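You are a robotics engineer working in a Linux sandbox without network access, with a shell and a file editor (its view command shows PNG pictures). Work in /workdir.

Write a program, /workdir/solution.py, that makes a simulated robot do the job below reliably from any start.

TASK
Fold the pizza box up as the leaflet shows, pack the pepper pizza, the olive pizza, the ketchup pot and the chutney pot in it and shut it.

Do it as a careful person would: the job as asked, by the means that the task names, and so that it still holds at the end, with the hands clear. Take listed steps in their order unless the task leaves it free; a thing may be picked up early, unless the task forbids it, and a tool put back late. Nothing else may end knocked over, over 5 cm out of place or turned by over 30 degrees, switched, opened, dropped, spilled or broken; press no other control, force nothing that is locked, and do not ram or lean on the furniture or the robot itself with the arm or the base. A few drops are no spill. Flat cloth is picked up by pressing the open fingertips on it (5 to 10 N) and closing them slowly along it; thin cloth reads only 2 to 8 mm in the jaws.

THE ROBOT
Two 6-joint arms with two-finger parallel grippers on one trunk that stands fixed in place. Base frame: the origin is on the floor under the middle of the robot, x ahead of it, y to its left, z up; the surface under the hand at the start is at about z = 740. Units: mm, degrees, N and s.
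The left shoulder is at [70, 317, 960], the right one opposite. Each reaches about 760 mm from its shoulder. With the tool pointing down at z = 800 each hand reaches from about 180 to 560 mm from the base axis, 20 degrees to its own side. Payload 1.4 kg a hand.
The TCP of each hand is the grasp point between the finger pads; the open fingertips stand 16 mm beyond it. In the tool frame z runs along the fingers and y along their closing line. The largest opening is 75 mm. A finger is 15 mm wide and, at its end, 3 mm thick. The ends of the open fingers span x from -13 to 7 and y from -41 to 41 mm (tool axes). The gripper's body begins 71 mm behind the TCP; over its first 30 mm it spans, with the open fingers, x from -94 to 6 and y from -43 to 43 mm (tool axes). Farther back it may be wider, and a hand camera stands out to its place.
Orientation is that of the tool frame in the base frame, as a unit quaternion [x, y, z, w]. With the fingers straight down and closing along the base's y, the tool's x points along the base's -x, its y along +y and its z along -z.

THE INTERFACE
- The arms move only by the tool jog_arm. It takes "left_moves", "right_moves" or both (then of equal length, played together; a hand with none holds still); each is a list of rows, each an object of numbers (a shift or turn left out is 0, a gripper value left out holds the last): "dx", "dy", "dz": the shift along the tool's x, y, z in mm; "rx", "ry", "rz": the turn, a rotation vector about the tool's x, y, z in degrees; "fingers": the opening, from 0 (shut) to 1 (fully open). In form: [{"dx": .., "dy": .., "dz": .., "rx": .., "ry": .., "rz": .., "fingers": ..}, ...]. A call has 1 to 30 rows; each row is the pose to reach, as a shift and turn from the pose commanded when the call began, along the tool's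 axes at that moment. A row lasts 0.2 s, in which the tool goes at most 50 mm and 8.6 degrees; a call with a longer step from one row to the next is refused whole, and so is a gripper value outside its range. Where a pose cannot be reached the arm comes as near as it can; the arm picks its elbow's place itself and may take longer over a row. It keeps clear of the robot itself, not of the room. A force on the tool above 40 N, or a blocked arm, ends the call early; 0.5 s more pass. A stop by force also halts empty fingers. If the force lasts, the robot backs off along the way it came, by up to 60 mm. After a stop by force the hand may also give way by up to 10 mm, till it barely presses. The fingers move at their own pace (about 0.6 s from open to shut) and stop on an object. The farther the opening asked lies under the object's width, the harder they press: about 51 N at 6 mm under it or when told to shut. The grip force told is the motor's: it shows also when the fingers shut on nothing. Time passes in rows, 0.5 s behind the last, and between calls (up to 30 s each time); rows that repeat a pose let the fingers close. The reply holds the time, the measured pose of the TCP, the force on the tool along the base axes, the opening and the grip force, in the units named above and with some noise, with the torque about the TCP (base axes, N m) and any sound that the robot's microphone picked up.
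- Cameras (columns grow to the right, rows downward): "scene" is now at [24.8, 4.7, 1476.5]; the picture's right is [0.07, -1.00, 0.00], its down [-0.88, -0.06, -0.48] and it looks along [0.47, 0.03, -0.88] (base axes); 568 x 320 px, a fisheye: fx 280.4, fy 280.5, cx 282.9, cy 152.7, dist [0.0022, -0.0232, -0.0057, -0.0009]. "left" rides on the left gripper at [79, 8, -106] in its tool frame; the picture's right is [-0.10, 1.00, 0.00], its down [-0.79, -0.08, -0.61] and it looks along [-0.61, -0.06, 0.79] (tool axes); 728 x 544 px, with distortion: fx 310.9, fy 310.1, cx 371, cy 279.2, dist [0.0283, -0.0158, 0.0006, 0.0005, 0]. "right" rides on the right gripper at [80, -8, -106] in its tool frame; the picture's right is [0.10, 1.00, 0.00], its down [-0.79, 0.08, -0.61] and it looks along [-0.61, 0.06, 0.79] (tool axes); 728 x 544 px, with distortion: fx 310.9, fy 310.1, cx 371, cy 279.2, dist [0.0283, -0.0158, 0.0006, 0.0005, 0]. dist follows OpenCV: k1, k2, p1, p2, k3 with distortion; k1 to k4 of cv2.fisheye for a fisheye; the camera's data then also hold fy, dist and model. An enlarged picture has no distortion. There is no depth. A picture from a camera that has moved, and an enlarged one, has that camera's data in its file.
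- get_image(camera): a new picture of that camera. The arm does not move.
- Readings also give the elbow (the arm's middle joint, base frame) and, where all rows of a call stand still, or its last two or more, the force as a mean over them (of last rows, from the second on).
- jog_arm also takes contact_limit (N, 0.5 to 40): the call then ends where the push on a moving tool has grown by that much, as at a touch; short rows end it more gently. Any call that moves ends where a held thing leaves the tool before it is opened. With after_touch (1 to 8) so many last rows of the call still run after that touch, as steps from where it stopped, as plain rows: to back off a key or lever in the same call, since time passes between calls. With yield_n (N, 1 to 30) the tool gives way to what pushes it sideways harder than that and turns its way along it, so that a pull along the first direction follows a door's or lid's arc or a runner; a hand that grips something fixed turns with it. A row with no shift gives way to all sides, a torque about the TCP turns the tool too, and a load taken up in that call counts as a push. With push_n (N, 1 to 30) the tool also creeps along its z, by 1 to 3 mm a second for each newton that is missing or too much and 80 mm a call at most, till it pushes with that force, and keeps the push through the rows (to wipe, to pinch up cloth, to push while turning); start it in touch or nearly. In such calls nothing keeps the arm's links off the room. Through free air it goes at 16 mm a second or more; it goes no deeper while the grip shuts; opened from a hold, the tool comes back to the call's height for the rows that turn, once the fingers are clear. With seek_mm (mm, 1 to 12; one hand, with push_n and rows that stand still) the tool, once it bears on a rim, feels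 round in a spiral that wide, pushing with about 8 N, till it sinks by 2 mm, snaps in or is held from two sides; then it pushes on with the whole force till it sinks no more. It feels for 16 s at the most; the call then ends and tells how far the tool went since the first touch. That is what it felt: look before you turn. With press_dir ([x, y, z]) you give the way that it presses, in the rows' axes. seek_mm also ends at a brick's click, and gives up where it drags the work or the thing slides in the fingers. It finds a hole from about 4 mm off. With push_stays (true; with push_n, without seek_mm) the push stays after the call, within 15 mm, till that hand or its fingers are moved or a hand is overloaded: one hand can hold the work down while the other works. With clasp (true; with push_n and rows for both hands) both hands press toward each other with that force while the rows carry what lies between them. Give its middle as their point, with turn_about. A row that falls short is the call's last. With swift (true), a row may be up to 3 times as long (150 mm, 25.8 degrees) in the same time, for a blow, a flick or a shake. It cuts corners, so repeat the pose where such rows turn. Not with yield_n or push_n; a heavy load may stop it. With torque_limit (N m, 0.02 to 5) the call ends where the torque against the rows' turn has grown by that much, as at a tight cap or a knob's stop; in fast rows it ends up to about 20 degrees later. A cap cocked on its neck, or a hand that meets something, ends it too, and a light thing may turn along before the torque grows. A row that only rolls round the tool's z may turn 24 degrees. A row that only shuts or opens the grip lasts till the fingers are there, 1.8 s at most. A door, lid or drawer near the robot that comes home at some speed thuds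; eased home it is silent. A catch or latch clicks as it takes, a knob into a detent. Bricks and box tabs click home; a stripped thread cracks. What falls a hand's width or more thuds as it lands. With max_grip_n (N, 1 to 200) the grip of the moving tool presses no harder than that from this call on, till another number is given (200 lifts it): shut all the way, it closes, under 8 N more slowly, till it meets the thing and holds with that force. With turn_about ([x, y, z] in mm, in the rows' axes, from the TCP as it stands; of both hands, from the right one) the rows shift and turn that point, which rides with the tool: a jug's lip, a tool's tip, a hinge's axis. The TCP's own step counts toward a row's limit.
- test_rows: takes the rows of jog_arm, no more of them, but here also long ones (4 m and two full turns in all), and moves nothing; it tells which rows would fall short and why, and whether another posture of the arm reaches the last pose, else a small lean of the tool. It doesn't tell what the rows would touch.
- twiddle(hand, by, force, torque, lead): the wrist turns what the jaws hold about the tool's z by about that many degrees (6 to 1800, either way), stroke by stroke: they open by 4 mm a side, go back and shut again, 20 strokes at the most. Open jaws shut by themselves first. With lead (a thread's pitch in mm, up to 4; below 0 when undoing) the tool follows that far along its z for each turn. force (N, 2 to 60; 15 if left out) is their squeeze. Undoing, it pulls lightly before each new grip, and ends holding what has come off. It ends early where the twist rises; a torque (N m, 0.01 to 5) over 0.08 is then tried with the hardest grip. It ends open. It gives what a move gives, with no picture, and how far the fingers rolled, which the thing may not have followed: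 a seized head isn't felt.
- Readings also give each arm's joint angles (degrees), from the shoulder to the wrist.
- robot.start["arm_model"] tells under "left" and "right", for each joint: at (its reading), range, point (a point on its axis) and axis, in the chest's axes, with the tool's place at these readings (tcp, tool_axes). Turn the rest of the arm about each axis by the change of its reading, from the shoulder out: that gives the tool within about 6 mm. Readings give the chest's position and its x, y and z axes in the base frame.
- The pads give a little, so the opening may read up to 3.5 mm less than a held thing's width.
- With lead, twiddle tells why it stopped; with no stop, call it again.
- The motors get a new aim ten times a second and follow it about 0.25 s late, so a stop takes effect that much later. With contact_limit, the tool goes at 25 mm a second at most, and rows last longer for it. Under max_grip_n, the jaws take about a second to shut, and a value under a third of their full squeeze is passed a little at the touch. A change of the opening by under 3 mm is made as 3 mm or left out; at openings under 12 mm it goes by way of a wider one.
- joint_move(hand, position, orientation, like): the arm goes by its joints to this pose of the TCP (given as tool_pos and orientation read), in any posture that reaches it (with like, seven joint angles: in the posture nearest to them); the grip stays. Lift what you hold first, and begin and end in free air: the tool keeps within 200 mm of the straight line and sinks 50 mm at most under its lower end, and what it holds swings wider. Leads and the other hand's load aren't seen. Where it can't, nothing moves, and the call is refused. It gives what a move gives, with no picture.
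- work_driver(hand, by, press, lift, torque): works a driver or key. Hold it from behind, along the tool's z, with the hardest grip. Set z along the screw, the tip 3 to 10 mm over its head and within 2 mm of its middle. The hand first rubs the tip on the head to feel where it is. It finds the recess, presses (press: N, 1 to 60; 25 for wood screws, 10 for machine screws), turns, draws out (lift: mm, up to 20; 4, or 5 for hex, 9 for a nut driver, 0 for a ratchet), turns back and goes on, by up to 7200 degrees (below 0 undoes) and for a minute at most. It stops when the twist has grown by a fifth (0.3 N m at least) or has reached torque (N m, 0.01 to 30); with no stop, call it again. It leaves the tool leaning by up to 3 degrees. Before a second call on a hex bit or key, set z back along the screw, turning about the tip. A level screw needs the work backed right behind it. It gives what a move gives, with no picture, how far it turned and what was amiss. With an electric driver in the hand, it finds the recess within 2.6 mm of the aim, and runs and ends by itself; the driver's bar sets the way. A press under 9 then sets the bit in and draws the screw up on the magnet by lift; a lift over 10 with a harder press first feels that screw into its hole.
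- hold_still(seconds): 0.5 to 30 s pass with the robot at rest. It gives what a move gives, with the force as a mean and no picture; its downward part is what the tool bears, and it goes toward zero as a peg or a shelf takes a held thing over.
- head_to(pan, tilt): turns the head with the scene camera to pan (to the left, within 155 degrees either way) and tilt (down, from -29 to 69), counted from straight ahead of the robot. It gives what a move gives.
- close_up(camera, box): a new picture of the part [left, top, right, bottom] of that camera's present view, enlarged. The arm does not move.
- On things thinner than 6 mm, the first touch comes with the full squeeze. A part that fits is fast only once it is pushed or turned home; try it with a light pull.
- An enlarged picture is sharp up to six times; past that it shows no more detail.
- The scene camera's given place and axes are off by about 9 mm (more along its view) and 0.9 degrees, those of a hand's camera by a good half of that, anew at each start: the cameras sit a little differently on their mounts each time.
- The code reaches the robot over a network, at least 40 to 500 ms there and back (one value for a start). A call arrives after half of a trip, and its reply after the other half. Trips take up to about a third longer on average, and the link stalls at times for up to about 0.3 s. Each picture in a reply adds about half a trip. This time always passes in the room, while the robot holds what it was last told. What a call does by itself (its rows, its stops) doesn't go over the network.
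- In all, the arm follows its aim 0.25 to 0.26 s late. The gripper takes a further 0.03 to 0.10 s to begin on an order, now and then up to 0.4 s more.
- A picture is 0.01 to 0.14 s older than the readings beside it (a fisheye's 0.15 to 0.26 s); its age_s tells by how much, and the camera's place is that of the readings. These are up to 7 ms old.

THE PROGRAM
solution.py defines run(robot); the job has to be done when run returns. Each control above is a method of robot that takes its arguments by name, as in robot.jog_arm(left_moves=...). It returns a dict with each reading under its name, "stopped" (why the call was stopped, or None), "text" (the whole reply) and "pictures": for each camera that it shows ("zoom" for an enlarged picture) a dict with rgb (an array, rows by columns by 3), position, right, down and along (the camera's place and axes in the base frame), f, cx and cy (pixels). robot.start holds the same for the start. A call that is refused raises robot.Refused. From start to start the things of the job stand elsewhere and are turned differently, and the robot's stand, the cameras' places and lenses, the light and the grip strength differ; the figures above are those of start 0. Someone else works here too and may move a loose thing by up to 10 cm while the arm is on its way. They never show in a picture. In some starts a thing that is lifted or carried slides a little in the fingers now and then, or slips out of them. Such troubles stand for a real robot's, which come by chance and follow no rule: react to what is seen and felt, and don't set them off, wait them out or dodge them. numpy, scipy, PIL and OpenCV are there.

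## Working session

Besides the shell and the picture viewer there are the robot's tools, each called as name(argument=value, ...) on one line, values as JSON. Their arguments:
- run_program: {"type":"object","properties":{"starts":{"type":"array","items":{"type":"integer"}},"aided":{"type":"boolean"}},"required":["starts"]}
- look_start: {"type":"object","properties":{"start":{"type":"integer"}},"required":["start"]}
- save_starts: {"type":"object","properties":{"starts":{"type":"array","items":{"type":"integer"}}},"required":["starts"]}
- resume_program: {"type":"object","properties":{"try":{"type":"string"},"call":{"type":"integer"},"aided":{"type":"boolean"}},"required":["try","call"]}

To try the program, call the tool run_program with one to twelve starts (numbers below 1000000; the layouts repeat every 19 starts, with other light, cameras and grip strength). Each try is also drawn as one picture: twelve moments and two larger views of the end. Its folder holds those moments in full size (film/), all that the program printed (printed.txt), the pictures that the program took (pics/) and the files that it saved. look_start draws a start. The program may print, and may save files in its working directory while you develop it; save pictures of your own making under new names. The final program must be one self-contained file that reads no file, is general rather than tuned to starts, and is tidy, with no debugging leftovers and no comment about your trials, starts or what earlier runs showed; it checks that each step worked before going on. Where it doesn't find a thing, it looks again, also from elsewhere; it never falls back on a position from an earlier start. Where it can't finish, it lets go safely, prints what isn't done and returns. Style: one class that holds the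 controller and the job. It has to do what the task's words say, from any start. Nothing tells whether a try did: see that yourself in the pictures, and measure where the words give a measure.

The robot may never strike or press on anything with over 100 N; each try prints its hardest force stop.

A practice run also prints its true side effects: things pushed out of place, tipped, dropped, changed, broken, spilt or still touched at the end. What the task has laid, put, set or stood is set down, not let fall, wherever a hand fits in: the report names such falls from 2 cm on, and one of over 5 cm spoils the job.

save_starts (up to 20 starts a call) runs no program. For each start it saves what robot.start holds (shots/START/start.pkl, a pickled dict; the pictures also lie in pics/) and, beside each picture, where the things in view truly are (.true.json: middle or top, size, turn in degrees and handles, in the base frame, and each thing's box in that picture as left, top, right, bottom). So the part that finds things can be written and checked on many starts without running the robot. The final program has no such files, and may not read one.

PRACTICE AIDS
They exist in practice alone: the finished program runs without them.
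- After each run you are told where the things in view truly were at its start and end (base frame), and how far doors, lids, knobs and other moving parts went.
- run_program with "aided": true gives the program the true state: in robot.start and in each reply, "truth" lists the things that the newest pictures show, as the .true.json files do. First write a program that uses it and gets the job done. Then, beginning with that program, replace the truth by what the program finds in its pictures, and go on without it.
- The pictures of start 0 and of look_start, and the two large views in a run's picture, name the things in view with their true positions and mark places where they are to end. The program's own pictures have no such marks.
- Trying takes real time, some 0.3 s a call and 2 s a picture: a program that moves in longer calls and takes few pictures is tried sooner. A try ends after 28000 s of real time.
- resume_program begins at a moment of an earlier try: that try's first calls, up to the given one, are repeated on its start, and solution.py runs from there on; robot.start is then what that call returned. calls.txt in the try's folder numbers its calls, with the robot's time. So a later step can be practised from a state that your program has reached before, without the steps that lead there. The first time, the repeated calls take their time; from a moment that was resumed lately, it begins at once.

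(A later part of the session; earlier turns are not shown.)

```bash
cd /workdir; cat src/d_plan.py src/e_fold.py
```

```text
    # ---------------------------------------------------------------- choosing hands and postures

    @staticmethod
    def tool_axes(push, back=0.0, lean=0.0, flip=1):
        """Fingers down and closing along the way of the push; leaning back from that way, and sideways."""
        upright = np.stack([np.cross(flip * push, -Z), flip * push, -Z], 1)
        return turn(back * np.cross(push, Z)) @ upright @ about(1, lean)

    @staticmethod
    def option(axes, places, opening, finger=0, cost=0.0, **more):
        """One way to do a step: the places that a fingertip passes in the box frame, with the tool's axes."""
        places = np.array(places, float)
        axes = np.broadcast_to(axes, (len(places), 3, 3))
        return dict(axes=axes, tcp=places - axes @ vec(0, finger * opening / 2, TIP), opening=opening,
                    finger=finger, cost=cost, **more)

    def clear_of_card(self, options, angles, skip, wanted=8.0):
        """The options in which the hand keeps off the panels that it isn't meant to touch."""
        balls = self.hand_balls(options[0]['opening'])
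        middles = np.array([o['tcp'][:, None] + balls[:, :3] @ o['axes'].transpose(0, 2, 1) for o in options])
        distance = (self.card_distance(middles, angles, skip) - balls[:, 3]).min((1, 2))
        return [dict(o, cost=o['cost'] + max(wanted - d, 0) / wanted) for o, d in zip(options, distance) if d > 0]

    @staticmethod
    def tightness(room, least, ample):
        """The cost of having little room."""
        return np.where(room > least, 5 * np.maximum((ample - room) / (ample - least), 0) ** 3, np.inf)

    def rate(self, hand, options, boxes, avoid=None):
        """The cost of each option for a hand, with the box at each of these places; and the joint angles."""
        origin, frame = self.box_frame(boxes)
        frame = frame[:, None, None]
        tcp = origin[:, None, None] + apply(frame, [o['tcp'] for o in options])
        q = self.solve(hand, tcp, frame @ np.array([o['axes'] for o in options]))
        margin = self.joint_margin(hand, q).min(-1)
        usable = (margin > 1) & (abs(np.diff(q[..., 5])).max(-1, initial=0) < 150)
        middles, radii = self.arm_balls(hand, q[usable], options[0]['opening'])
        room = np.full(margin.shape, -1.0)
        avoid = self.loose_things() if avoid is None else avoid
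        near = self.things_distance(middles, [name for name in self.things if name not in avoid]) + 8
        guarded = box_distance(self.arm_balls(hand, q[usable] - self.offsets[hand], options[0]['opening'])[0], *PLATFORM) - 14
        room[usable] = (np.minimum(self.room_distance(middles), np.minimum(near, guarded)) - radii).min((-1, -2))
        cost = [o['cost'] for o in options] + self.tightness(margin, 1, 15) + self.tightness(room, 4, 26)
        if 'foot' in options[0]:
            feet = origin[:, None] + apply(frame[:, 0], [o['foot'] for o in options])
            cost = cost + self.tightness(self.table_room(feet), 6, 25)
        return cost, q

    def choose(self, works, holds, boxes, fares, hands=HANDS):
        """The cheapest place for the box, with an option for the working hand and one for the other."""
        best = (np.inf, self.box, None, None)
        for hand in hands:
            work_cost, work_q = self.rate(hand, works, boxes)
            order = np.argsort(work_cost.min(1) + fares)[:np.isfinite(work_cost.min(1)).sum()]
            if len(order) == 0:
                continue
            order = order[np.unique(np.int32(np.linspace(0, 1, 90) ** 2 * (len(order) - 1)))]
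            if holds is None:
                n, i = order[0], work_cost[order[0]].argmin()
                best = min(best, (fares[n] + work_cost[n, i], boxes[n], dict(works[i], hand=hand), None), key=lambda plan: plan[0])
                continue
            hold_cost, hold_q = self.rate(OTHER[hand], holds, boxes[order])
            bound = work_cost[order].min(1) + hold_cost.min(1) + fares[order]
            for m in np.argsort(bound):
                if bound[m] >= best[0]:
                    break
                n = order[m]
                i, j = (np.argsort(cost)[:min(most, np.isfinite(cost).sum())] for cost, most in ((work_cost[n], 24), (hold_cost[m], 70)))
                gap = self.gap(self.arm_balls(hand, work_q[n, i][:, None, works[0].get('alone', 0):], works[0]['opening']),
                               self.arm_balls(OTHER[hand], hold_q[m, j][None, :, -1:], holds[0]['opening'])).min(-1)
                total = fares[n] + work_cost[n, i][:, None] + hold_cost[m, j] + self.tightness(gap, 18, 60)
                a, b = np.unravel_index(total.argmin(), total.shape)
                if total[a, b] < best[0]:
                    best = (total[a, b], boxes[n], dict(works[i[a]], hand=hand), dict(holds[j[b]], hand=OTHER[hand]))
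        return best

    def hold_options(self, spots, angles):
        """Ways to press the base on the table with the shut fingers."""
        options = []
        tilts = [(0, 0)] + list(itertools.product((20, 36), range(0, 360, 45)))
        for spot, (tilt, toward), roll in itertools.product(spots, tilts, range(0, 360, 60)):
            axes = turn(tilt * vec(*cos_sin(toward), 0)) @ about(2, roll) @ np.diag([-1.0, 1, -1])
            options.append(self.option(axes, [vec(*spot[:2], CARD + 60), vec(*spot[:2], CARD)], 0, cost=spot[2] + (tilt / 50) ** 2, spot=vec(*spot[:2], CARD), foot=vec(*spot[:2], 0)))
        return self.clear_of_card(options, angles, ['base'] + [name for name in angles if self.lies_flat(name, angles)])

    def lies_flat(self, name, angles):
        return name == 'base' or (abs(angles[name]) < 8 and self.lies_flat(PANELS[name][0], angles))

    # ---------------------------------------------------------------- strokes

    def on_panel(self, name, point, **changes):
        """Where a point of the flat blank lies in the box frame, with some creases at other angles."""
        angles = dict(self.angles, **{key.replace('_', ' '): value for key, value in changes.items()})
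        axes, shift = self.panel_frames(angles)[name]
        return shift + axes @ vec(*point)

    def stroke(self, way, place, force=(0, 0, 0), opening=None, axes=None):
        """The waypoint for the working fingertip of an option at a place in the box frame, or in the option's own."""
        origin, frame = self.box_frame(way.get('frame'))
        return self.waypoint(way['hand'], origin + frame @ place, frame @ (way['axes'][0] if axes is None else axes),
                             way['opening'] if opening is None else opening, way['finger'], frame @ vec(*force))

    def felt(self, way):
        """Where the working fingertip is, in the box frame."""
        origin, frame = self.box_frame(way.get('frame'))
        return (self.fingertip(way['hand'], way['finger']) - origin) @ frame

    def press(self, hold, brace=0.0):
        """Presses the base on the table, bracing it against a push from its front."""
        hand, spot = hold['hand'], hold['spot']
        self.settle(hand, self.stroke(hold, spot + 10 * Z))
        self.move({hand: [self.stroke(hold, spot - 3 * Z)]}, 5)
        spot = self.felt(hold)
        force = vec(0, -brace, -24)
        self.move({hand: [self.stroke(hold, spot, share * force) for share in (0.33, 0.67, 1)]}, 8)
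        self.bear_down(hand, self.stroke(hold, spot, force), 0, 23)
        self.st('hold', hand)

    def let_up(self, hold):
        spot = self.felt(hold)
        self.move({hold['hand']: [self.stroke(hold, spot, -6 * Z), self.stroke(hold, spot + 8 * Z), self.stroke(hold, spot + 68 * Z)]}, 20)

    def ear_pose(self, ear, flip, lean, angle, side):
        """The place between the fingertips and the tool's axes that hold an ear at these angles of its own and of its side."""
        sign, end = SIDES[ear.split()[0]], 1 if 'back' in ear else -1
        axes, shift = self.panel_frames({**self.angles, ear: angle, PANELS[ear][0]: side})[ear]
        grasp = np.stack([flip * end * Y, np.cross(-sign * X, flip * end * Y), -sign * X], 1) @ about(1, -flip * lean)
        return shift + axes @ vec(sign * 131, end * (93.1 + 40 - lean / 8), CARD / 2), axes @ grasp

    def ear_options(self, ear):
        """Ways to take an ear from above and turn it in, all the way or a part of it."""
        options, start = [], self.angles[ear]
        grasps = [(1, 0), (1, 14), (1, 28), (-1, -24), (-1, -12), (-1, 0), (-1, 12), (-1, 24)]
        for (flip, lean), askew, (most, cost) in itertools.product(grasps, (0, 24), ((145, 0), (132, 0.6), (100, 2.8), (80, 3.2))):
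            if most > 100 or start < 30:
                above = self.ear_pose(ear, flip, lean, start, 86)[0] + 50 * Z
                places, axes = zip(*[self.ear_pose(ear, flip, lean, angle, 86) for angle in np.linspace(start + askew, most, 5)])
                options.append(self.option(np.array([axes[0], *axes]), [above, *places], 44, cost=cost + (lean / 40) ** 2 + askew / 80,
                                           flip=flip, lean=lean, most=most, askew=askew))
        return options

    def fold_ear(self, way, ear):
        hand, side, most = way['hand'], self.angles[PANELS[ear][0]], way['most']

        def hold(angle, side, opening, height=0.0, askew=0.0):
            place = self.ear_pose(ear, way['flip'], way['lean'], angle, side)[0]
            axes = self.ear_pose(ear, way['flip'], way['lean'], angle + askew, side)[1]
            return self.stroke(way, place + height * Z, opening=opening, axes=axes)

        start, upright = self.angles[ear], np.clip(side, 84, 88)
        self.settle(hand, hold(start, side, 44, 30, way['askew']))
        self.move({hand: [hold(start, side, 44, 0, way['askew']), hold(start, side, 16, 0, way['askew']),
                          hold(start + way['askew'], upright, 0)]}, 10, rest=4, max_grip_n=25)
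        self.st('grip', hand)
        start += way['askew']
        self.expect_between(ear, start - 30, 98)
        for part in np.array_split(np.linspace(start, most, 24), 3):
            self.move({hand: [hold(angle, upright, 0) for angle in part]}, 12)
            self.st(f'ear {part[-1]:.0f}', hand)
        self.snap()
        self.call('hold_still', seconds=12 if most > 100 else 5)
        rest = 0.62 * most
        if 1.2 < self.reading[hand + '_grip_width'] < 5:
            self.expect(9, **{ear: max(0.6 * most - 2, start)})
        self.doubts[PANELS[ear][0]] = 0 if self.locked else 6
        self.move({hand: [hold(angle, upright, 0) for angle in np.linspace(most, rest, 10)] + [hold(rest, upright, 30)] * 3 + [hold(rest, upright, 30, 55)]}, 15)
        self.st('rest', hand)

    def front_options(self):
        """Ways to raise the front wall with one finger and to fold its inner wall over with the other."""
        path = [(-210, 60, 32), (-199, 0, 10), (-199, 0, 32), (-115, 70, 32), (-180, 30, 40), (-112, 50, 40), (-112, 32, 23), (-122, 12, 0), (-122, 75, 0)]
        return [self.option([self.tool_axes(Y, back, lean, flip) for _, _, back in path], [(x, y, z) for y, z, _ in path], OPEN, -flip,
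                            (lean / 35) ** 2 + abs(x) / 100, x=x, lean=lean, flip=flip)
                for x, lean, flip in itertools.product((-20, 0, 20), (-26, -13, 0, 13, 26), (1, -1))]

    def lift_front(self, way, push):
        """Bends the flat front wall up a little by its edge, then gets a fingertip under it and swings it up."""
        hand, low = way['hand'], 5 * abs(cos_sin(way['lean'])[1])

        def hook(back, angle, radius, push=0.0, lift=0.0, height=0.0):
            c, s = cos_sin(angle)
            place = vec(way['x'], -96.6 - radius * c, radius * s + low + height)
            return self.stroke(way, place, (0, push * c + lift * s, lift * c - push * s), axes=self.tool_axes(Y, back, way['lean'], way['flip']))

        def meet_edge(back, push, down):
            self.settle(hand, hook(back, 0, 114, height=8))
            self.move({hand: [hook(back, 0, 111, height=-3)]}, 4)
            ground = self.felt(way)[2] - low + 3.5 - 1.5 * down
            self.move({hand: [hook(back, 0, 111, height=ground)] + [hook(back, 0, 102.7, share * push, -down, ground) for share in (0, 0.3, 0.6, 0.8, 1, 1)]}, 6)
            self.st('edge', hand, way['finger'])

        flat = self.on_panel('inner wall', (0, -199, 0))[2] < 7
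        self.expect(15, front_wall=28)
        self.expect(10, wall_top=self.angles['wall top'] + 4, inner_wall=self.angles['inner wall'] + 1)
        if flat:
            meet_edge(10, push, 3)
            self.move({hand: [hook(10, angle, 102.7 - angle / 10, push * (1 - angle / 120), 3) for angle in np.linspace(3, 33, 8)]}, 10)
            self.st('up', hand, way['finger'])
            self.move({hand: [hook(10, 16, 102, 8), hook(10, 6, 103, 2), hook(10, 7, 118)]}, 12)
        meet_edge(32, 8, 0)
        for stages in (((4, 100, 10, 3), (20, 96, 10, 3)), ((20, 96, 10, 3), (45, 80, 4, 3)), ((45, 80, 4, 3), (76, 72, 1, 3))):
            self.move({hand: [hook(32, *stage) for stage in np.linspace(*stages, 6)]}, 8)
            self.st(f'lift {stages[1][0]}', hand, way['finger'])
        self.move({hand: [hook(32, angle, radius) for angle, radius in ((60, 76), (45, 80), (28, 88), (26, 130), (50, 150))]}, 14)
        self.st('rest', hand, way['finger'])

    def astride(self, way, y, z, back, opening=OPEN, push=0.0, load=(0, 0, 0), asked=None):
        """The waypoint with the outer fingertip at a place by the front wall and pushing, the inner one bearing a load."""
        row = self.stroke(way, vec(way['x'], y, z), push * Y, opening, self.tool_axes(Y, back, way['lean'], way['flip']))
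        row[:6] += self.spring(way['hand'], row[:6], vec(0, -way['finger'] * opening / 2, TIP), self.box_frame()[1] @ vec(*load))
        return np.r_[row[:6], opening if asked is None else asked]

    def fold_inner_wall(self, way):
        """Pushes the front wall upright and folds the inner wall over the ears. The wall top has to give first, which
        takes a short lever; a long one then does the rest gently, so that the ears stay where they are."""
        hand, wall, bent = way['hand'], self.angles['front wall'], self.angles['wall top'] + self.angles['inner wall']

        def over(bend, back, radius, gap, force, wall=90, off=0):
            upright, place = (self.on_panel('inner wall', (0, -153.3 - radius, -off), front_wall=angle, wall_top=min(bend, 90),
                                            inner_wall=max(bend - 90, 0)) for angle in (90, wall))
            (c, s), (ahead, down) = cos_sin(back), cos_sin(bend)
            opening = max((upright[1] + 98.1 + gap) / c, 14)
            return self.astride(way, place[1] - opening * c, place[2] - opening * s + 8 * abs(cos_sin(way['lean'])[1]), back, opening,
                                2 * (gap == 0), (0, force * max(ahead, 0), -force * down))

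        def push_up(radius):
            self.settle(hand, over(bent, 40, radius, 10, 0, max(wall - 16, 12), 2))
            self.move({hand: [over(bent, 40, radius, 10, 0, angle, 2) for angle in np.linspace(wall - 10, 90, 12)]}, 8)
            self.st('wall', hand, -way['finger'])

        def fold(stages):
            for stage in stages:
                self.move({hand: [over(*stage)]}, 6, rest=1, max_grip_n=200)
                self.st(f'over {stage[0]}', hand, -way['finger'])

        def behind(angle):
            _, y, z = self.on_panel('front wall', (0, -152, -1), front_wall=angle)
            height = min(z - 4, 16)
            return self.astride(way, y + height / 4, min(z - height + max(angle - 70, 0) / 2, 45), 14, push=2 + angle / 30)

        edge, top = self.on_panel('inner wall', (0, -199.3, 0)), self.on_panel('front wall', (0, -152, -1))
        self.expect(25, front_wall=50, wall_top=50, inner_wall=45)
        if bent < 56:
            _, y, z = edge
            self.move({hand: [self.astride(way, min(y, -150) - 45, height, 40, 14) for height in (z + 30, z - 25)]}, 20)
            if bent < 28:
                push_up(17)
                fold([(18, 40, 17, 10, 11), (32, 40, 17, 9, 13), (46, 40, 18, 9, 12), (60, 39, 19, 9, 10), (72, 36, 20, 9, 8)])
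                wall, bent = 52, 32
                self.move({hand: [over(bend, 40, 19, 10, 0) for bend in (55, 40)] + [over(bent, 40, 19, 10, 0, angle, 6) for angle in (80, 60, 40)]}, 10)
                self.st('back', hand, -way['finger'])
            push_up(30)
            stages = [(36, 40, 30, 9, 6), (48, 40, 30, 9, 8), (62, 38, 30, 9, 7), (76, 33, 30, 8, 6), (90, 24, 31, 5, 6)]
            fold([stage for stage in stages if stage[0] > bent])
        else:
            _, y, z = top
            self.move({hand: [self.astride(way, y - 12, 100, 14)]}, 20)
            self.settle(hand, self.astride(way, y - 12, z + 15, 14))
            self.move({hand: [self.astride(way, y - 12, max(z - 16, 1), 14)]}, 10)
            self.move({hand: [behind(angle) for angle in np.linspace(wall, 90, 12)]}, 8)
            self.move({hand: [self.astride(way, -98.1, 44, back, push=5) for back in (20, 27, 34, 40)]}, 8)
            fold([(54, 40, 30, 0, 0), (72, 33, 31, 0, 3), (90, 24, 31, 0, 6)])
        fold([(110, 15, 32, 0, 8), (125, 11, 34, 0, 6), (140, 7, 36, 0, 4), (150, 3, 39, 0, 3)])

    def seat_tabs(self, way):
        """Pinches the double wall flat and draws it down, till its tabs click into their slots."""
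        hand = way['hand']
        for height in (15, 13, 11):
            self.move({hand: [self.astride(way, -98.1, height, 0, 28, 3)]}, 6, max_grip_n=200)
            self.move({hand: [self.astride(way, -98.1, height, 0, 12, 3, asked=0)]}, 4, rest=6)
            self.st('pinch', hand, way['finger'])
            if self.reading[hand + '_grip_width'] < 12:
                for grip in (20, 12, 5):
                    self.move({hand: [self.astride(way, -98.1, 10, 0, 10, load=-20 * Z, asked=0)]}, 4, rest=6, max_grip_n=grip)
                    self.st(f'eased {grip}', hand, way['finger'])
            if 'click' in self.heard:
                break
        top = self.felt(dict(way, finger=0))[1] - 1.5
        self.move({hand: [self.astride(way, -98.1 - gap, 14, 0, 10 + 2 * gap) for gap in (5, 10, 20, 32)] + [self.astride(way, -130, 80, 0, 74)]}, 15, max_grip_n=200)
        self.st('rest', hand, way['finger'])
        if 'click' not in self.heard:
            self.settle(hand, self.astride(way, top, 66, 0, 3))
            self.move({hand: [self.astride(way, top, 53, 0, 3, load=-force * Z) for force in (0, 10, 20)]}, 4, rest=3)
            self.st('top', hand)
            self.move({hand: [self.astride(way, top, height, 0, 3) for height in (56, 90)]}, 15)
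```

```bash
cd /workdir; cat src/f_straddle.py src/g_slide.py src/x_dev.py dev/base1.py dev/a1.py
```

```text
    # ---------------------------------------------------------------- folding a panel with one hand

    def straddle_options(self, name):
        """Ways to fold a panel with one hand: one finger pins its parent down, the other takes its edge."""
        hinge, push, width, shifts = self.crease_of(name)
        options = []
        for shift, lean, flip in itertools.product(shifts, (-26, -13, 0, 13), (1, -1)):
            middle = hinge + shift * np.cross(push, Z)
            near, far = middle + (OPEN - 6 - width) * push, middle + (width + 6) * push
            axes = [self.tool_axes(push, -tilt, lean, flip) for tilt in (0, 0, 20, TILT + 3, TILT)]
            options.append(self.option(axes, [near + 65 * Z, near, near, near, far], OPEN, flip, (lean / 25) ** 2,
                                       foot=middle + 15 * push, hinge=middle, push=push, width=width, lean=lean, flip=flip))
        family = [other for other in self.angles if name in (other, PANELS[other][0])]
        return self.clear_of_card(options, self.angles, family + [other for other in PANELS if self.lies_flat(other, self.angles)]) or options

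    @staticmethod
    def crease_of(name):
        """A flat panel's crease, the way from its edge to the crease, its width and places along it."""
        if name == 'flap':
            return vec(0, 329.5, CARD / 2), -Y, 41.9, (-45, 0, 45)
        sign = SIDES[name.split()[0]]
        if name.endswith('wing'):
            return vec(sign * 97.1, 252, CARD / 2), -sign * X, 42.2, (-32, 0, 32)
        return vec(sign * 101.6, 0, CARD / 2), -sign * X, 49.9, (-60, -30, 0, 30, 60)

    def span(self, width, foothold, depth, angle):
        """The tool's tilt and opening at which the outer finger holds a panel at this angle, its edge so deep in the jaws."""
        c, s = cos_sin(angle)
        ahead, up = foothold + width * c + CARD / 2 * s, width * s - CARD / 2 * c - CARD / 2
        tilt = min(np.degrees(np.arctan2(up, ahead) - np.arcsin(min(depth / np.hypot(ahead, up), 1))), TILT)
        if angle - tilt < 90 and angle < 90 + TILT:
            return tilt, np.dot((ahead, up), cos_sin(tilt))
        radius = min(foothold * cos_sin(TILT)[1] + CARD, width - 12)
        ahead, up = foothold + radius * c + CARD / 2 * s, radius * s - CARD / 2 * c - CARD / 2
        return np.degrees(np.arctan2(up, ahead)), np.hypot(ahead, up)

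    def straddle(self, way, angle, goal, dip):
        """One stroke that bends a panel on from this angle; at a flat one the outer finger dips by some degrees.
        Gives the angle that it should have reached."""
        hand, flip, push, width = way['hand'], way['flip'], way['push'], way['width']
        frame = self.box_frame(way['frame'])[1]
        c, s = cos_sin(angle)
        for foothold in np.arange(width + 7, 0, -0.5):
            depth = min(width * s, max(width - foothold * cos_sin(TILT)[1], 12))
            if self.span(width, foothold, depth, angle)[1] < OPEN - 6:
                break
        foot = way['hinge'] + foothold * push + (CARD / 2 + 6 * abs(cos_sin(way['lean'])[1])) * Z

        def pose(place, tilt, opening, press, lift, asked):
            axes = self.tool_axes(push, -tilt, way['lean'], flip)
            row = self.stroke(way, place, -press * Z, opening, axes)
            q = self.stroke(way, place, opening=opening, axes=axes)[:6]
            row[:6] += self.spring(hand, q, vec(0, -flip * opening / 2, TIP), frame @ axes @ (-lift * Z))
            return np.r_[row[:6], asked]

        tilt, opening = self.span(width, foothold, depth, angle)
        dip *= angle < 6
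        self.settle(hand, pose(foot + 8 * Z, tilt, OPEN, 0, 0, OPEN))
        self.move({hand: [pose(foot - 3 * Z, tilt, OPEN, 0, 0, OPEN)]}, 4)
        foot = self.felt(way)
        trim = self.trim[hand]
        self.move({hand: [pose(foot, tilt - dip, OPEN, press, 0, OPEN) for press in (10, 22)]}, 6)
        self.bear_down(hand, pose(foot, tilt - dip, OPEN, 22, 0, OPEN), flip, 22)
        squeeze = np.interp(angle, [4, 20], [20, 12])
        self.move({hand: [pose(foot, tilt - dip, opening, 24, 0, opening - 8)]}, 6, rest=3, max_grip_n=squeeze)
        self.st(f'squeeze{squeeze:.0f} a{angle:.0f} dip{dip:.0f} d{foothold:.0f} h{depth:.0f} t{tilt:.0f} w{opening:.0f}', hand, flip)
        slack = self.reading[hand + '_grip_width'] - opening
        reached, steep, held = angle, 0.0, True
        limit = min(goal, 154 if foothold > 35 and angle > 45 else 140)
        while reached < limit and held:
            rows = []
            for _ in range(4 if reached < 8 else 3):
                reached = min(reached + 4 + reached / 30, limit)
                tilt, opening = self.span(width, foothold, depth, reached)
                steep = np.clip((reached - tilt - 25) / 25, 0, 1)
                opening += slack * (1 - steep)
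                rows.append(pose(foot, tilt - dip * max(0.6 - reached / 60, 0), opening, 24, 3 * (1 - steep), opening - 8 + 6.5 * steep))
                if np.dot((foothold, 0) + width * vec(*cos_sin(reached)), cos_sin(tilt)) < 2:
                    limit = reached
                if reached == limit:
                    break
            held = self.move({hand: rows}, 6, holding=steep < 0.9, max_grip_n=(squeeze if reached < 25 else 12) + 5 * steep)
            self.st(f'to {reached:.0f} t{tilt:.0f} w{opening:.0f}', hand, flip)
            held &= self.reading[hand + '_grip_width'] < opening + 4.5 and (depth > 10 or self.reading[hand + '_gripper_force'] > 1.5)
            lacking = np.clip(self.force(hand)[2], 20, 26) - self.force(hand)[2]
            self.trim[hand] = self.trim[hand] + self.spring(hand, rows[-1][:6], TIP * Z, -np.clip(lacking, -6, 6) * Z) * [1, 1, 1, 0, 0, 0]
        radius = np.linalg.norm((foothold, 0) - self.reading[hand + '_grip_width'] * vec(*cos_sin(tilt)))
        if limit > 140 and reached > 135 and foothold > 1.42 * self.reading[hand + '_grip_width']:
            self.trim[hand] = trim
            return self.press_over(way, foot[2], radius, tilt, goal)
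        foot, opening, tilt = np.r_[self.felt(way)[:2], foot[2]], self.reading[hand + '_grip_width'], max(tilt, 25 * steep)
        if held or depth > 10:
            stages = (min(opening + 8, OPEN), 20), ((opening + OPEN) / 2, 15), (OPEN, 10)
            self.move({hand: [pose(foot, tilt, wider, press, 0, wider) for wider, press in stages]}, 8, max_grip_n=200)
            opening = OPEN
        self.trim[hand] = trim
        self.move({hand: [pose(foot + height * Z, tilt, wider, 0, 0, wider) for height, wider in ((8, opening), (25, OPEN))]}, 14, rest=2, max_grip_n=200)
        self.st('rest', hand, flip)
        return reached

    def press_over(self, way, ground, radius, tilt, goal):
        """Presses an overhanging panel down with the outer finger, as the hand comes upright. Gives the angle that it reached."""
        hand, push, outer = way['hand'], way['push'], dict(way, finger=-way['flip'])
        opening = self.reading[hand + '_grip_width']

        def bent():
            return 180 - np.degrees(np.arcsin(np.clip((self.felt(outer)[2] - ground) / radius, 0, 1)))

        def arc(angle):
            c, s = cos_sin(angle)
            return radius * (s * Z - c * push)

        def pose(angle, tilt, force):
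            return self.stroke(outer, crease + arc(angle), force * (0.22 * push - Z), opening, self.tool_axes(push, -tilt, way['lean'], way['flip']))

        start = bent()
        crease = self.felt(outer) - arc(start)
        stages = [(start, tilt, 19), (start + 3, 22, 19), (start + 6, 4, 19), (goal, -2, 17), (goal, -2, 22), (goal, -2, 27), (goal, -2, 32)]
        for first, last in zip(stages, stages[1:]):
            self.move({hand: [pose(*stage) for stage in np.linspace(first, last, 5)[1:]]}, 6, max_grip_n=200)
            self.st(f'over {last[1]} {last[2]} felt {bent():.0f} from {start:.0f} r{radius:.0f}', hand, -way['flip'])
            if last[1] < 0 and (bent() > goal or self.force(hand)[2] > 27):
                break
        reached = bent()
        self.call('hold_still', seconds=10); self.st('dwell', hand, -way['flip'])
        self.move({hand: [pose(*stage) for stage in np.linspace((145, 0, 0), (65, 0, 0), 6)]}, 8)
        self.move({hand: [self.stroke(outer, crease + height * Z - 18 * push, opening=OPEN, axes=self.tool_axes(push, -20, way['lean'], way['flip']))
                          for height in (radius + 10, 60)]}, 14, rest=2)
        self.st('rest', hand, -way['flip'])
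        return max(reached, 150)

    # ---------------------------------------------------------------- sliding the box

    def grip_options(self, sides, ys):
        """Ways to take an upright side from above."""
        options = []
        for side, y, lean, flip in itertools.product(sides, ys, (-32, -16, 0, 16, 32), (1, -1)):
            angle, sign = self.angles[side + ' side'], SIDES[side]
            place = self.on_panel(side + ' side', (sign * 131, y, CARD / 2))
            if angle > 55 and self.things_distance(self.in_room(place - sign * 18 * X)) > 4:
                axes = self.tool_axes(-sign * X, min(90 - angle, 5), lean, flip)
                options.append(self.option(axes, [place + 55 * Z, place], 30, cost=(lean / 60) ** 2, spot=place, side=side))
        skip = [name for name in PANELS if name.endswith('side') or self.lies_flat(name, self.angles) or abs(self.angles[name]) < 20 and name.endswith('ear')]
        return self.clear_of_card(options, self.angles, skip, 4) if options else []

    def drag_options(self):
        """Ways to press both open fingertips on the base of the flat blank."""
        return [self.option(about(2, roll) @ self.tool_axes(Y, 0, lean), [(x, y, 60), (x, y, CARD)], OPEN, cost=1 + (lean / 30) ** 2,
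                            spot=vec(x, y, CARD), foot=vec(x, y, 0))
                for x, y, roll, lean in itertools.product((-40, 40), (-40, 50), range(0, 360, 45), (-20, 0, 20))]

    def slide(self, goal):
        """Slides the box over the table toward a new place: by one of its sides, or the flat blank under the fingertips."""
        boxes = self.slide_path(goal)
        options = self.grip_options(SIDES, (-55, 0, 55)) or self.drag_options()
        plans = []
        for hand in HANDS:
            cost, q = self.rate(hand, options, boxes)
            cost[1:][abs(np.diff(q[:, :, 1, 5], axis=0)) > 90] = np.inf
            total = np.maximum.accumulate(cost) + 2.0 * np.arange(9)[::-1, None]
            total[:2] = np.inf
            last, best = np.unravel_index(total.argmin(), total.shape)
            plans.append((total[last, best], last, dict(options[best], hand=hand)))
        cost, last, way = min(plans, key=lambda plan: plan[0])
        if not np.isfinite(cost):
            raise Trouble('no hand can move the box')
        self.note('slide', cost, last, way)
        hand, place, gripped = way['hand'], way['spot'], 'side' in way
        self.approach(way)
        frames = np.c_[self.resampled(boxes[:last + 1], 16), np.full(16, way['frame'][3])]
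        frames[:, :3] += np.linspace(self.box - boxes[0], np.zeros(3), 16)
        if gripped:
            self.settle(hand, self.stroke(way, place + 30 * Z))
            self.move({hand: [self.stroke(way, place), self.stroke(way, place, opening=0)]}, 12, rest=4, max_grip_n=25)
            self.move({hand: [self.stroke(dict(way, frame=frame), place + 3 * Z, opening=0) for frame in frames]}, 14)
        else:
            self.settle(hand, self.stroke(way, place + 10 * Z))
            self.move({hand: [self.stroke(way, place - 3 * Z)]}, 5)
            place = self.felt(way)
            self.move({hand: [self.stroke(dict(way, frame=frame), place, -10 * Z) for frame in frames]}, 10)
            end = dict(way, frame=frames[-1])
            self.move({hand: [self.stroke(end, place + (place - self.felt(end)) * [1, 1, 0], -10 * Z)]}, 10)
        way['frame'] = frames[-1]
        self.set_box(frames[-1])
        if gripped:
            self.settle(hand, self.stroke(way, place + Z, opening=0))
        self.st('slid', hand)
        self.move({hand: [self.stroke(way, place + Z)] * 3 + [self.stroke(way, place + 55 * Z)]}, 20)

    def shape_points(self, angles):
        """Points on the outlines of all panels, in the box frame."""
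        points = np.vstack([shift + np.c_[outline, np.full(len(outline), CARD / 2)] @ axes.T
                            for outline, (axes, shift) in zip(self.outlines, self.panel_frames(angles).values())])
        points = points[np.argsort(-np.linalg.norm(points - points.mean(0), axis=1))]
        return points[np.unique(np.round(points / [22, 22, 60]), axis=0, return_index=True)[1]]

    def box_room(self, boxes, angles):
        """How much room the box has at these places: from other things, and from falling off the table."""
        origin, frame = self.box_frame(boxes)
        points = origin[..., None, :] + self.shape_points(angles) @ np.swapaxes(frame, -1, -2)
        borne = origin[..., None, :] + BORNE @ np.swapaxes(frame, -1, -2)
        near = self.things_distance(points, [name for name in self.things if name not in self.loose_things()])
        return np.minimum(np.minimum(self.room_distance(points + 0.2 * (points - TABLE) * Z), near).min(-1), self.table_room(borne).min(-1))

    def table_room(self, points):
        pose, half = self.table
        return -box_distance((points[..., :2] - pose[:2]) @ about(2, pose[2])[:2, :2], -half, half)

    def slide_map(self):
        """A lattice of places round the box, the room that it has at each, and the fare for the cheapest slide there."""
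        steps = np.stack(np.meshgrid(np.arange(-17, 18), np.arange(-17, 18), np.arange(-8, 9), indexing='ij'), -1)
        boxes = self.box + steps * [20, 20, 7.5]
        room = np.array([self.box_room(layer, self.angles) for layer in boxes])
        toll = np.where(room > min(room[17, 17, 8] - 2, -3), np.clip(15 - room, 0, 20) / 60, np.inf)
        strides = np.linalg.norm(steps[16:19, 16:19, 7:10] * [0.08, 0.08, 0.11], axis=-1)
        fares = np.where(steps.any(-1), np.inf, 0)
        for _ in range(45):
            fares = np.minimum(fares, grey_erosion(fares, structure=-strides, mode='nearest') + toll)
        return boxes, room, fares

    def slide_path(self, goal):
        """Nine places along the cheapest slide toward a goal."""
        boxes, _, fares = self.slide_map()
        index = np.array(np.unravel_index((np.linalg.norm(boxes - goal, axis=-1) + np.where(fares < np.inf, 0, 1e4)).argmin(), fares.shape))
        path = [boxes[tuple(index)]]
        while fares[tuple(index)] > 0:
            around = np.clip(index + np.array(list(itertools.product((-1, 0, 1), repeat=3))), 0, np.subtract(fares.shape, 1))
            index = around[fares[tuple(around.T)].argmin()]
            path.insert(0, boxes[tuple(index)])
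        path = np.array(path)
        for _ in range(3):
            path[1:-1] = (path[:-2] + 2 * path[1:-1] + path[2:]) / 4
        return self.resampled(path, 9)

    @staticmethod
    def resampled(path, count):
        return np.transpose([np.interp(np.linspace(0, len(path) - 1, count), np.arange(len(path)), column) for column in path.T])

    def placements(self, *shapes):
        """Places that the box can be slid to, with room for these shapes too, and the fare for each."""
        boxes, room, fares = self.slide_map()
        keep = (fares < np.inf) & ((room > 6) | (fares == 0) & (self.table_room(self.in_room(BORNE)).min() >= 0))
        boxes, room, fares = boxes[keep], room[keep], fares[keep]
        keep = (self.random.random(len(fares)) < 900 / len(fares)) | (fares == 0)
        boxes, room, fares = boxes[keep], room[keep], fares[keep]
        for angles in shapes:
            keep = self.box_room(boxes, angles) > np.where(fares > 0, 15, 4)
            boxes, room, fares = boxes[keep], room[keep], fares[keep]
        return boxes, fares + (fares > 0) * (1.2 + np.maximum(abs(boxes[:, 1] + 60) - 170, 0) / 100 + np.maximum(25 - room, 0) / 15)

import pickle, time, base64, zlib
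np.set_printoptions(precision=1, suppress=True, linewidth=220)
SHORT={'lid flap':'flap','left lid wing':'left wing','right lid wing':'right wing'}
KNOWN={'mean force','time_s','tool_pos','orientation','contact_force','wrist_torque','grip_width','gripper_force','joint angles','elbow','chest position','chest axes','head pan, tilt','stopped','text','pictures','truth','arm_model'}
def ab(n): return ''.join(w[0] for w in n.split()).upper()
class Dev(PizzaBoxJob):
    SNAP=True
    def __init__(s, robot):
        s.T={}; s.calls=0; s.out=open('log.txt','w'); s.rec=[]; s.truth(robot.start); super().__init__(robot)
    def truth(s,r):
        for t in r.get('truth',[]) or []: s.T[t['name']]=t
        s.seen=[t['name'] for t in r.get('truth',[]) or []]; s.when=getattr(s,'when',{}); s.when.update({SHORT.get(n[10:],n[10:]):s.calls for n in s.seen}); s.fresh=[n for n,c in s.when.items() if 0<=s.calls-c<3]
    def call(s,control,**kw):
        r=super().call(control,**kw); s.calls+=1; s.truth(r)
        if r.get('stopped'): s.log('STOPPED',r['stopped'][:70],[(r[h+'_contact_force'],s.in_box(s.fingertip(h))) for h in HANDS if h in r['stopped']] if s.box is not None else '')
        for k in r:
            if 'joints allow' not in k and k not in KNOWN and k.replace('left_','').replace('right_','') not in KNOWN and control not in('get_image','close_up'): s.log('KEY',control,k,str(r[k])[:150])
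        return r
    def log(s,*a): print(f'[{s.calls} {s.reading["time_s"]:.0f}s]',*a,file=s.out,flush=True)
    def tang(s): return {SHORT.get(n[10:],n[10:]):t['now'] for n,t in s.T.items() if 'now' in t and n.startswith('pizza box')}
    def tbox(s): b=s.T.get('pizza box'); return vec(*b['centre'][:2],b['yaw']) if b else s.box
    def state(s): return ' '.join(f"{''.join(w[0] for w in n.split()).upper()}={a:.0f}" for n,a in s.tang().items() if abs(a-s.__dict__.setdefault('shown',{}).get(n,0))>1.5 and not s.shown.__setitem__(n,a))+f" box{s.tbox()}"+(f" tilt{s.T['pizza box']['tilt']}" if s.T.get('pizza box',{}).get('tilt') else '')
    def st(s,tag,h,finger=0):
        fr=s.box_frame()[1]; s.log(tag,h[0],'tip',s.in_box(s.fingertip(h,finger)),'F',s.force(h)@fr,'lag',(s.aimed_joints(h)-s.joints(h))[3:],'w',s.reading[h+'_grip_width'],'g',s.reading[h+'_gripper_force'],s.state())
    def snap(s,P=(0,0,20),n=62):
        if not s.SNAP: return
        u=np.clip(s.project(s.placed(s.overview),s.in_room([P]))[0][0],[n,n],[568-n,320-n]); s.call('close_up',camera='scene',box=[int(x) for x in(u[0]-n,u[1]-n,u[0]+n,u[1]+n)]); s.log('snap')
    def keep(s):
        s.rec.append((s.calls,s.tbox(),s.tang(),{h:s.joints(h) for h in HANDS},dict(s.opening))); pickle.dump(s.rec,open('rec.pkl','wb'))
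    def save(s,tag):
        d={k:v for k,v in s.__dict__.items() if k not in('robot','out','rim','borders','reading','rec','picture','checkpoint','get_ready')}; d['reading']={k:v for k,v in s.reading.items() if k not in('pictures','text','truth','arm_model')}
        pickle.dump(d,open(f'state_{tag}.pkl','wb')); s.log('SAVED',tag,'call',s.calls)
    def restore(s,blob):
        d=pickle.loads(zlib.decompress(base64.b64decode(blob))); s.__dict__.update(d); s.adrift={h:True for h in HANDS}
    def route(s,h,goal,opening):
        t=time.process_time()
        try: return super().route(h,goal,opening)
        finally:
            if time.process_time()-t>1.5: s.log('route cpu',h,round(time.process_time()-t,1),s.clearance(h,np.array([s.aimed_joints(h),goal]),opening),s.aimed_joints(h),goal)
    def trace(s,h,l,e): pass
    def final(s): s.shown={}; return s.state()
    def settle(s,h,goal,*a):
        super().settle(h,goal,*a); e=s.pose(h)[0]-s.chain(h,goal[:6])[0]
        if np.linalg.norm(e)>3: s.log('UNSETTLED',h,e@s.box_frame()[1],'q',s.joints(h),'lack',goal[:6]-s.joints(h),'trim',s.trim[h],'F',s.force(h))
    def show(s,*a): s.st(*a)
class E(Dev):
    """aided runs log the truth beside what the program sees (USE=2), or let it stand in (USE=0); views are recorded"""
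    USE=2; zero=None; last='ready'
    def fake(s): return type(s.robot).__name__=='Fake'
    def aided(s): return 'pizza box' in s.T
    def note(s,tag,*a):
        def f(x):
            if isinstance(x,dict): return x['hand'][0]+str({k:(np.round(v,1).tolist() if k=='spot' else v) for k,v in x.items() if k in('flip','lean','x','most','askew','back','spot','side')})
            return np.round(x,2) if x is not None else ''
        s.log(tag,s.undone[0],*map(f,a),'box',s.box,'cpu',round(time.process_time()))
    def checkpoint(s,what):
        what=s.undone[0]; s.log('LOOKED',what,s.final(),'SEEN',' '.join(f"{ab(n)}{a:.0f}" for n,a in s.angles.items() if abs(a)>3)); s.save(str(s.calls)+'_'+what.replace(' ','_'))
    def let_go(s):
        import sys; s.log('TROUBLE',repr(sys.exc_info()[1])); super().let_go()
    def mapped(s,n):
        t=s.T[n]; p=s.absolute(s.relative(vec(*t['centre'][:2],t['yaw']),s.zero[0]),s.zero[1]); return p
    def calibrate(s):
        fits,tips=super().calibrate()
        if s.aided(): s.zero=(s.tbox(),s.box.copy())
        s.log('calibrated',s.box-s.tbox(),{c:(len(f),tips.get(c) is not None,round(abs(s.misfits(f,tips.get(c),s.offsets[c],s.mounts[c],s.box))[12:].max(),1)) for c,f in fits.items()})
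    def view_of(s,camera,raw):
        v=super().view_of(camera,raw); v['call']=s.calls; return v
    def record(s,kind,view,**k):
        if s.fake(): return
        s.recs=getattr(s,'recs',0)+1
        st={a:getattr(s,a) for a in('box','angles','doubts','things','obstacles','table','palette','opening','offsets','mounts','locked')}
        png=cv2.imencode('.png',view['rgb'])[1]
        pickle.dump(dict(kind=kind,undone=s.undone[0],view={a:b for a,b in view.items() if a!='rgb'},png=png,state=st,q={h:s.joints(h) for h in HANDS},fresh=s.fresh,
            tbox=s.mapped('pizza box') if s.aided() else s.box,tang=s.tang(),tthings={n:s.mapped(n) for n in list(PLACES)+['serving tray'] if n in s.T},**k),open(f'rec_{s.calls:04d}_{s.recs:03d}.pkl','wb'))
    def peek(s,h): pass
    def fit_box(s,view,doubts,doubt=11.):
        if s.fake(): return np.r_[s.box[:3],0],dict(s.angles),90
        if view.get('recorded') is None: s.record('box',view,doubt=doubt); view['recorded']=s.recs
        q,B,sc=super().fit_box(view,doubts,doubt)
        if not s.aided(): s.log('fit',view['recorded'],view['camera'],doubt,q-np.r_[s.box,0],{ab(n):round(B[n]) for n in B if doubts[n]>3},round(sc)); return q,B,sc
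        p=s.mapped('pizza box'); p[2]=s.box[2]+(p[2]-s.box[2]+180)%360-180
        A={**s.angles,**{n:a for n,a in s.tang().items() if n in s.fresh}}
        bad={ab(n):(round(A[n]),round(B[n])) for n in A if n in s.fresh and doubts[n]>3 and abs(A[n]-B[n])>9}
        miss=bad or (abs(q[:3]-p)>[10,10,4]).any(); s.log('MISS' if miss else 'fit',view['recorded'],view['camera'],doubt,q-np.r_[p,0],{ab(n):round(B[n]-A[n]) for n in A if doubts[n]>3},bad,round(sc))
        return (np.r_[p,0],A,90) if s.USE==0 else (q,B,sc)
    def find_thing(s,view,n,*a):
        p,sc=super().find_thing(view,n,*a)
        if view.get('recorded') is None: s.record('thing',view,name=n,args=a); view['recorded']=s.recs
        if sc>.2: s.log('thing',view['recorded'],view['camera'],n,round(float(sc),2),(p-s.mapped(n))[:2] if n in s.T else p)
        return p,sc
    def find_tray(s,view,*a):
        p,sc=super().find_tray(view,*a); s.log('tray seen',view['camera'],round(float(sc),2),(p-s.mapped('serving tray'))[:2] if 'serving tray' in s.T and s.zero else p); return p,sc
    def sight(s,h,n): return s.things[n] if s.fake() else super().sight(h,n)
    def look_at_things(s):
        if not(s.fake() and len(s.things)>1): super().look_at_things()
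def run(robot):
    s=E(robot)
    if BLOB: s.restore(BLOB); s.get_ready=lambda:None
    s.do_job()
    s.log('END',s.undone[:1],s.final())
```

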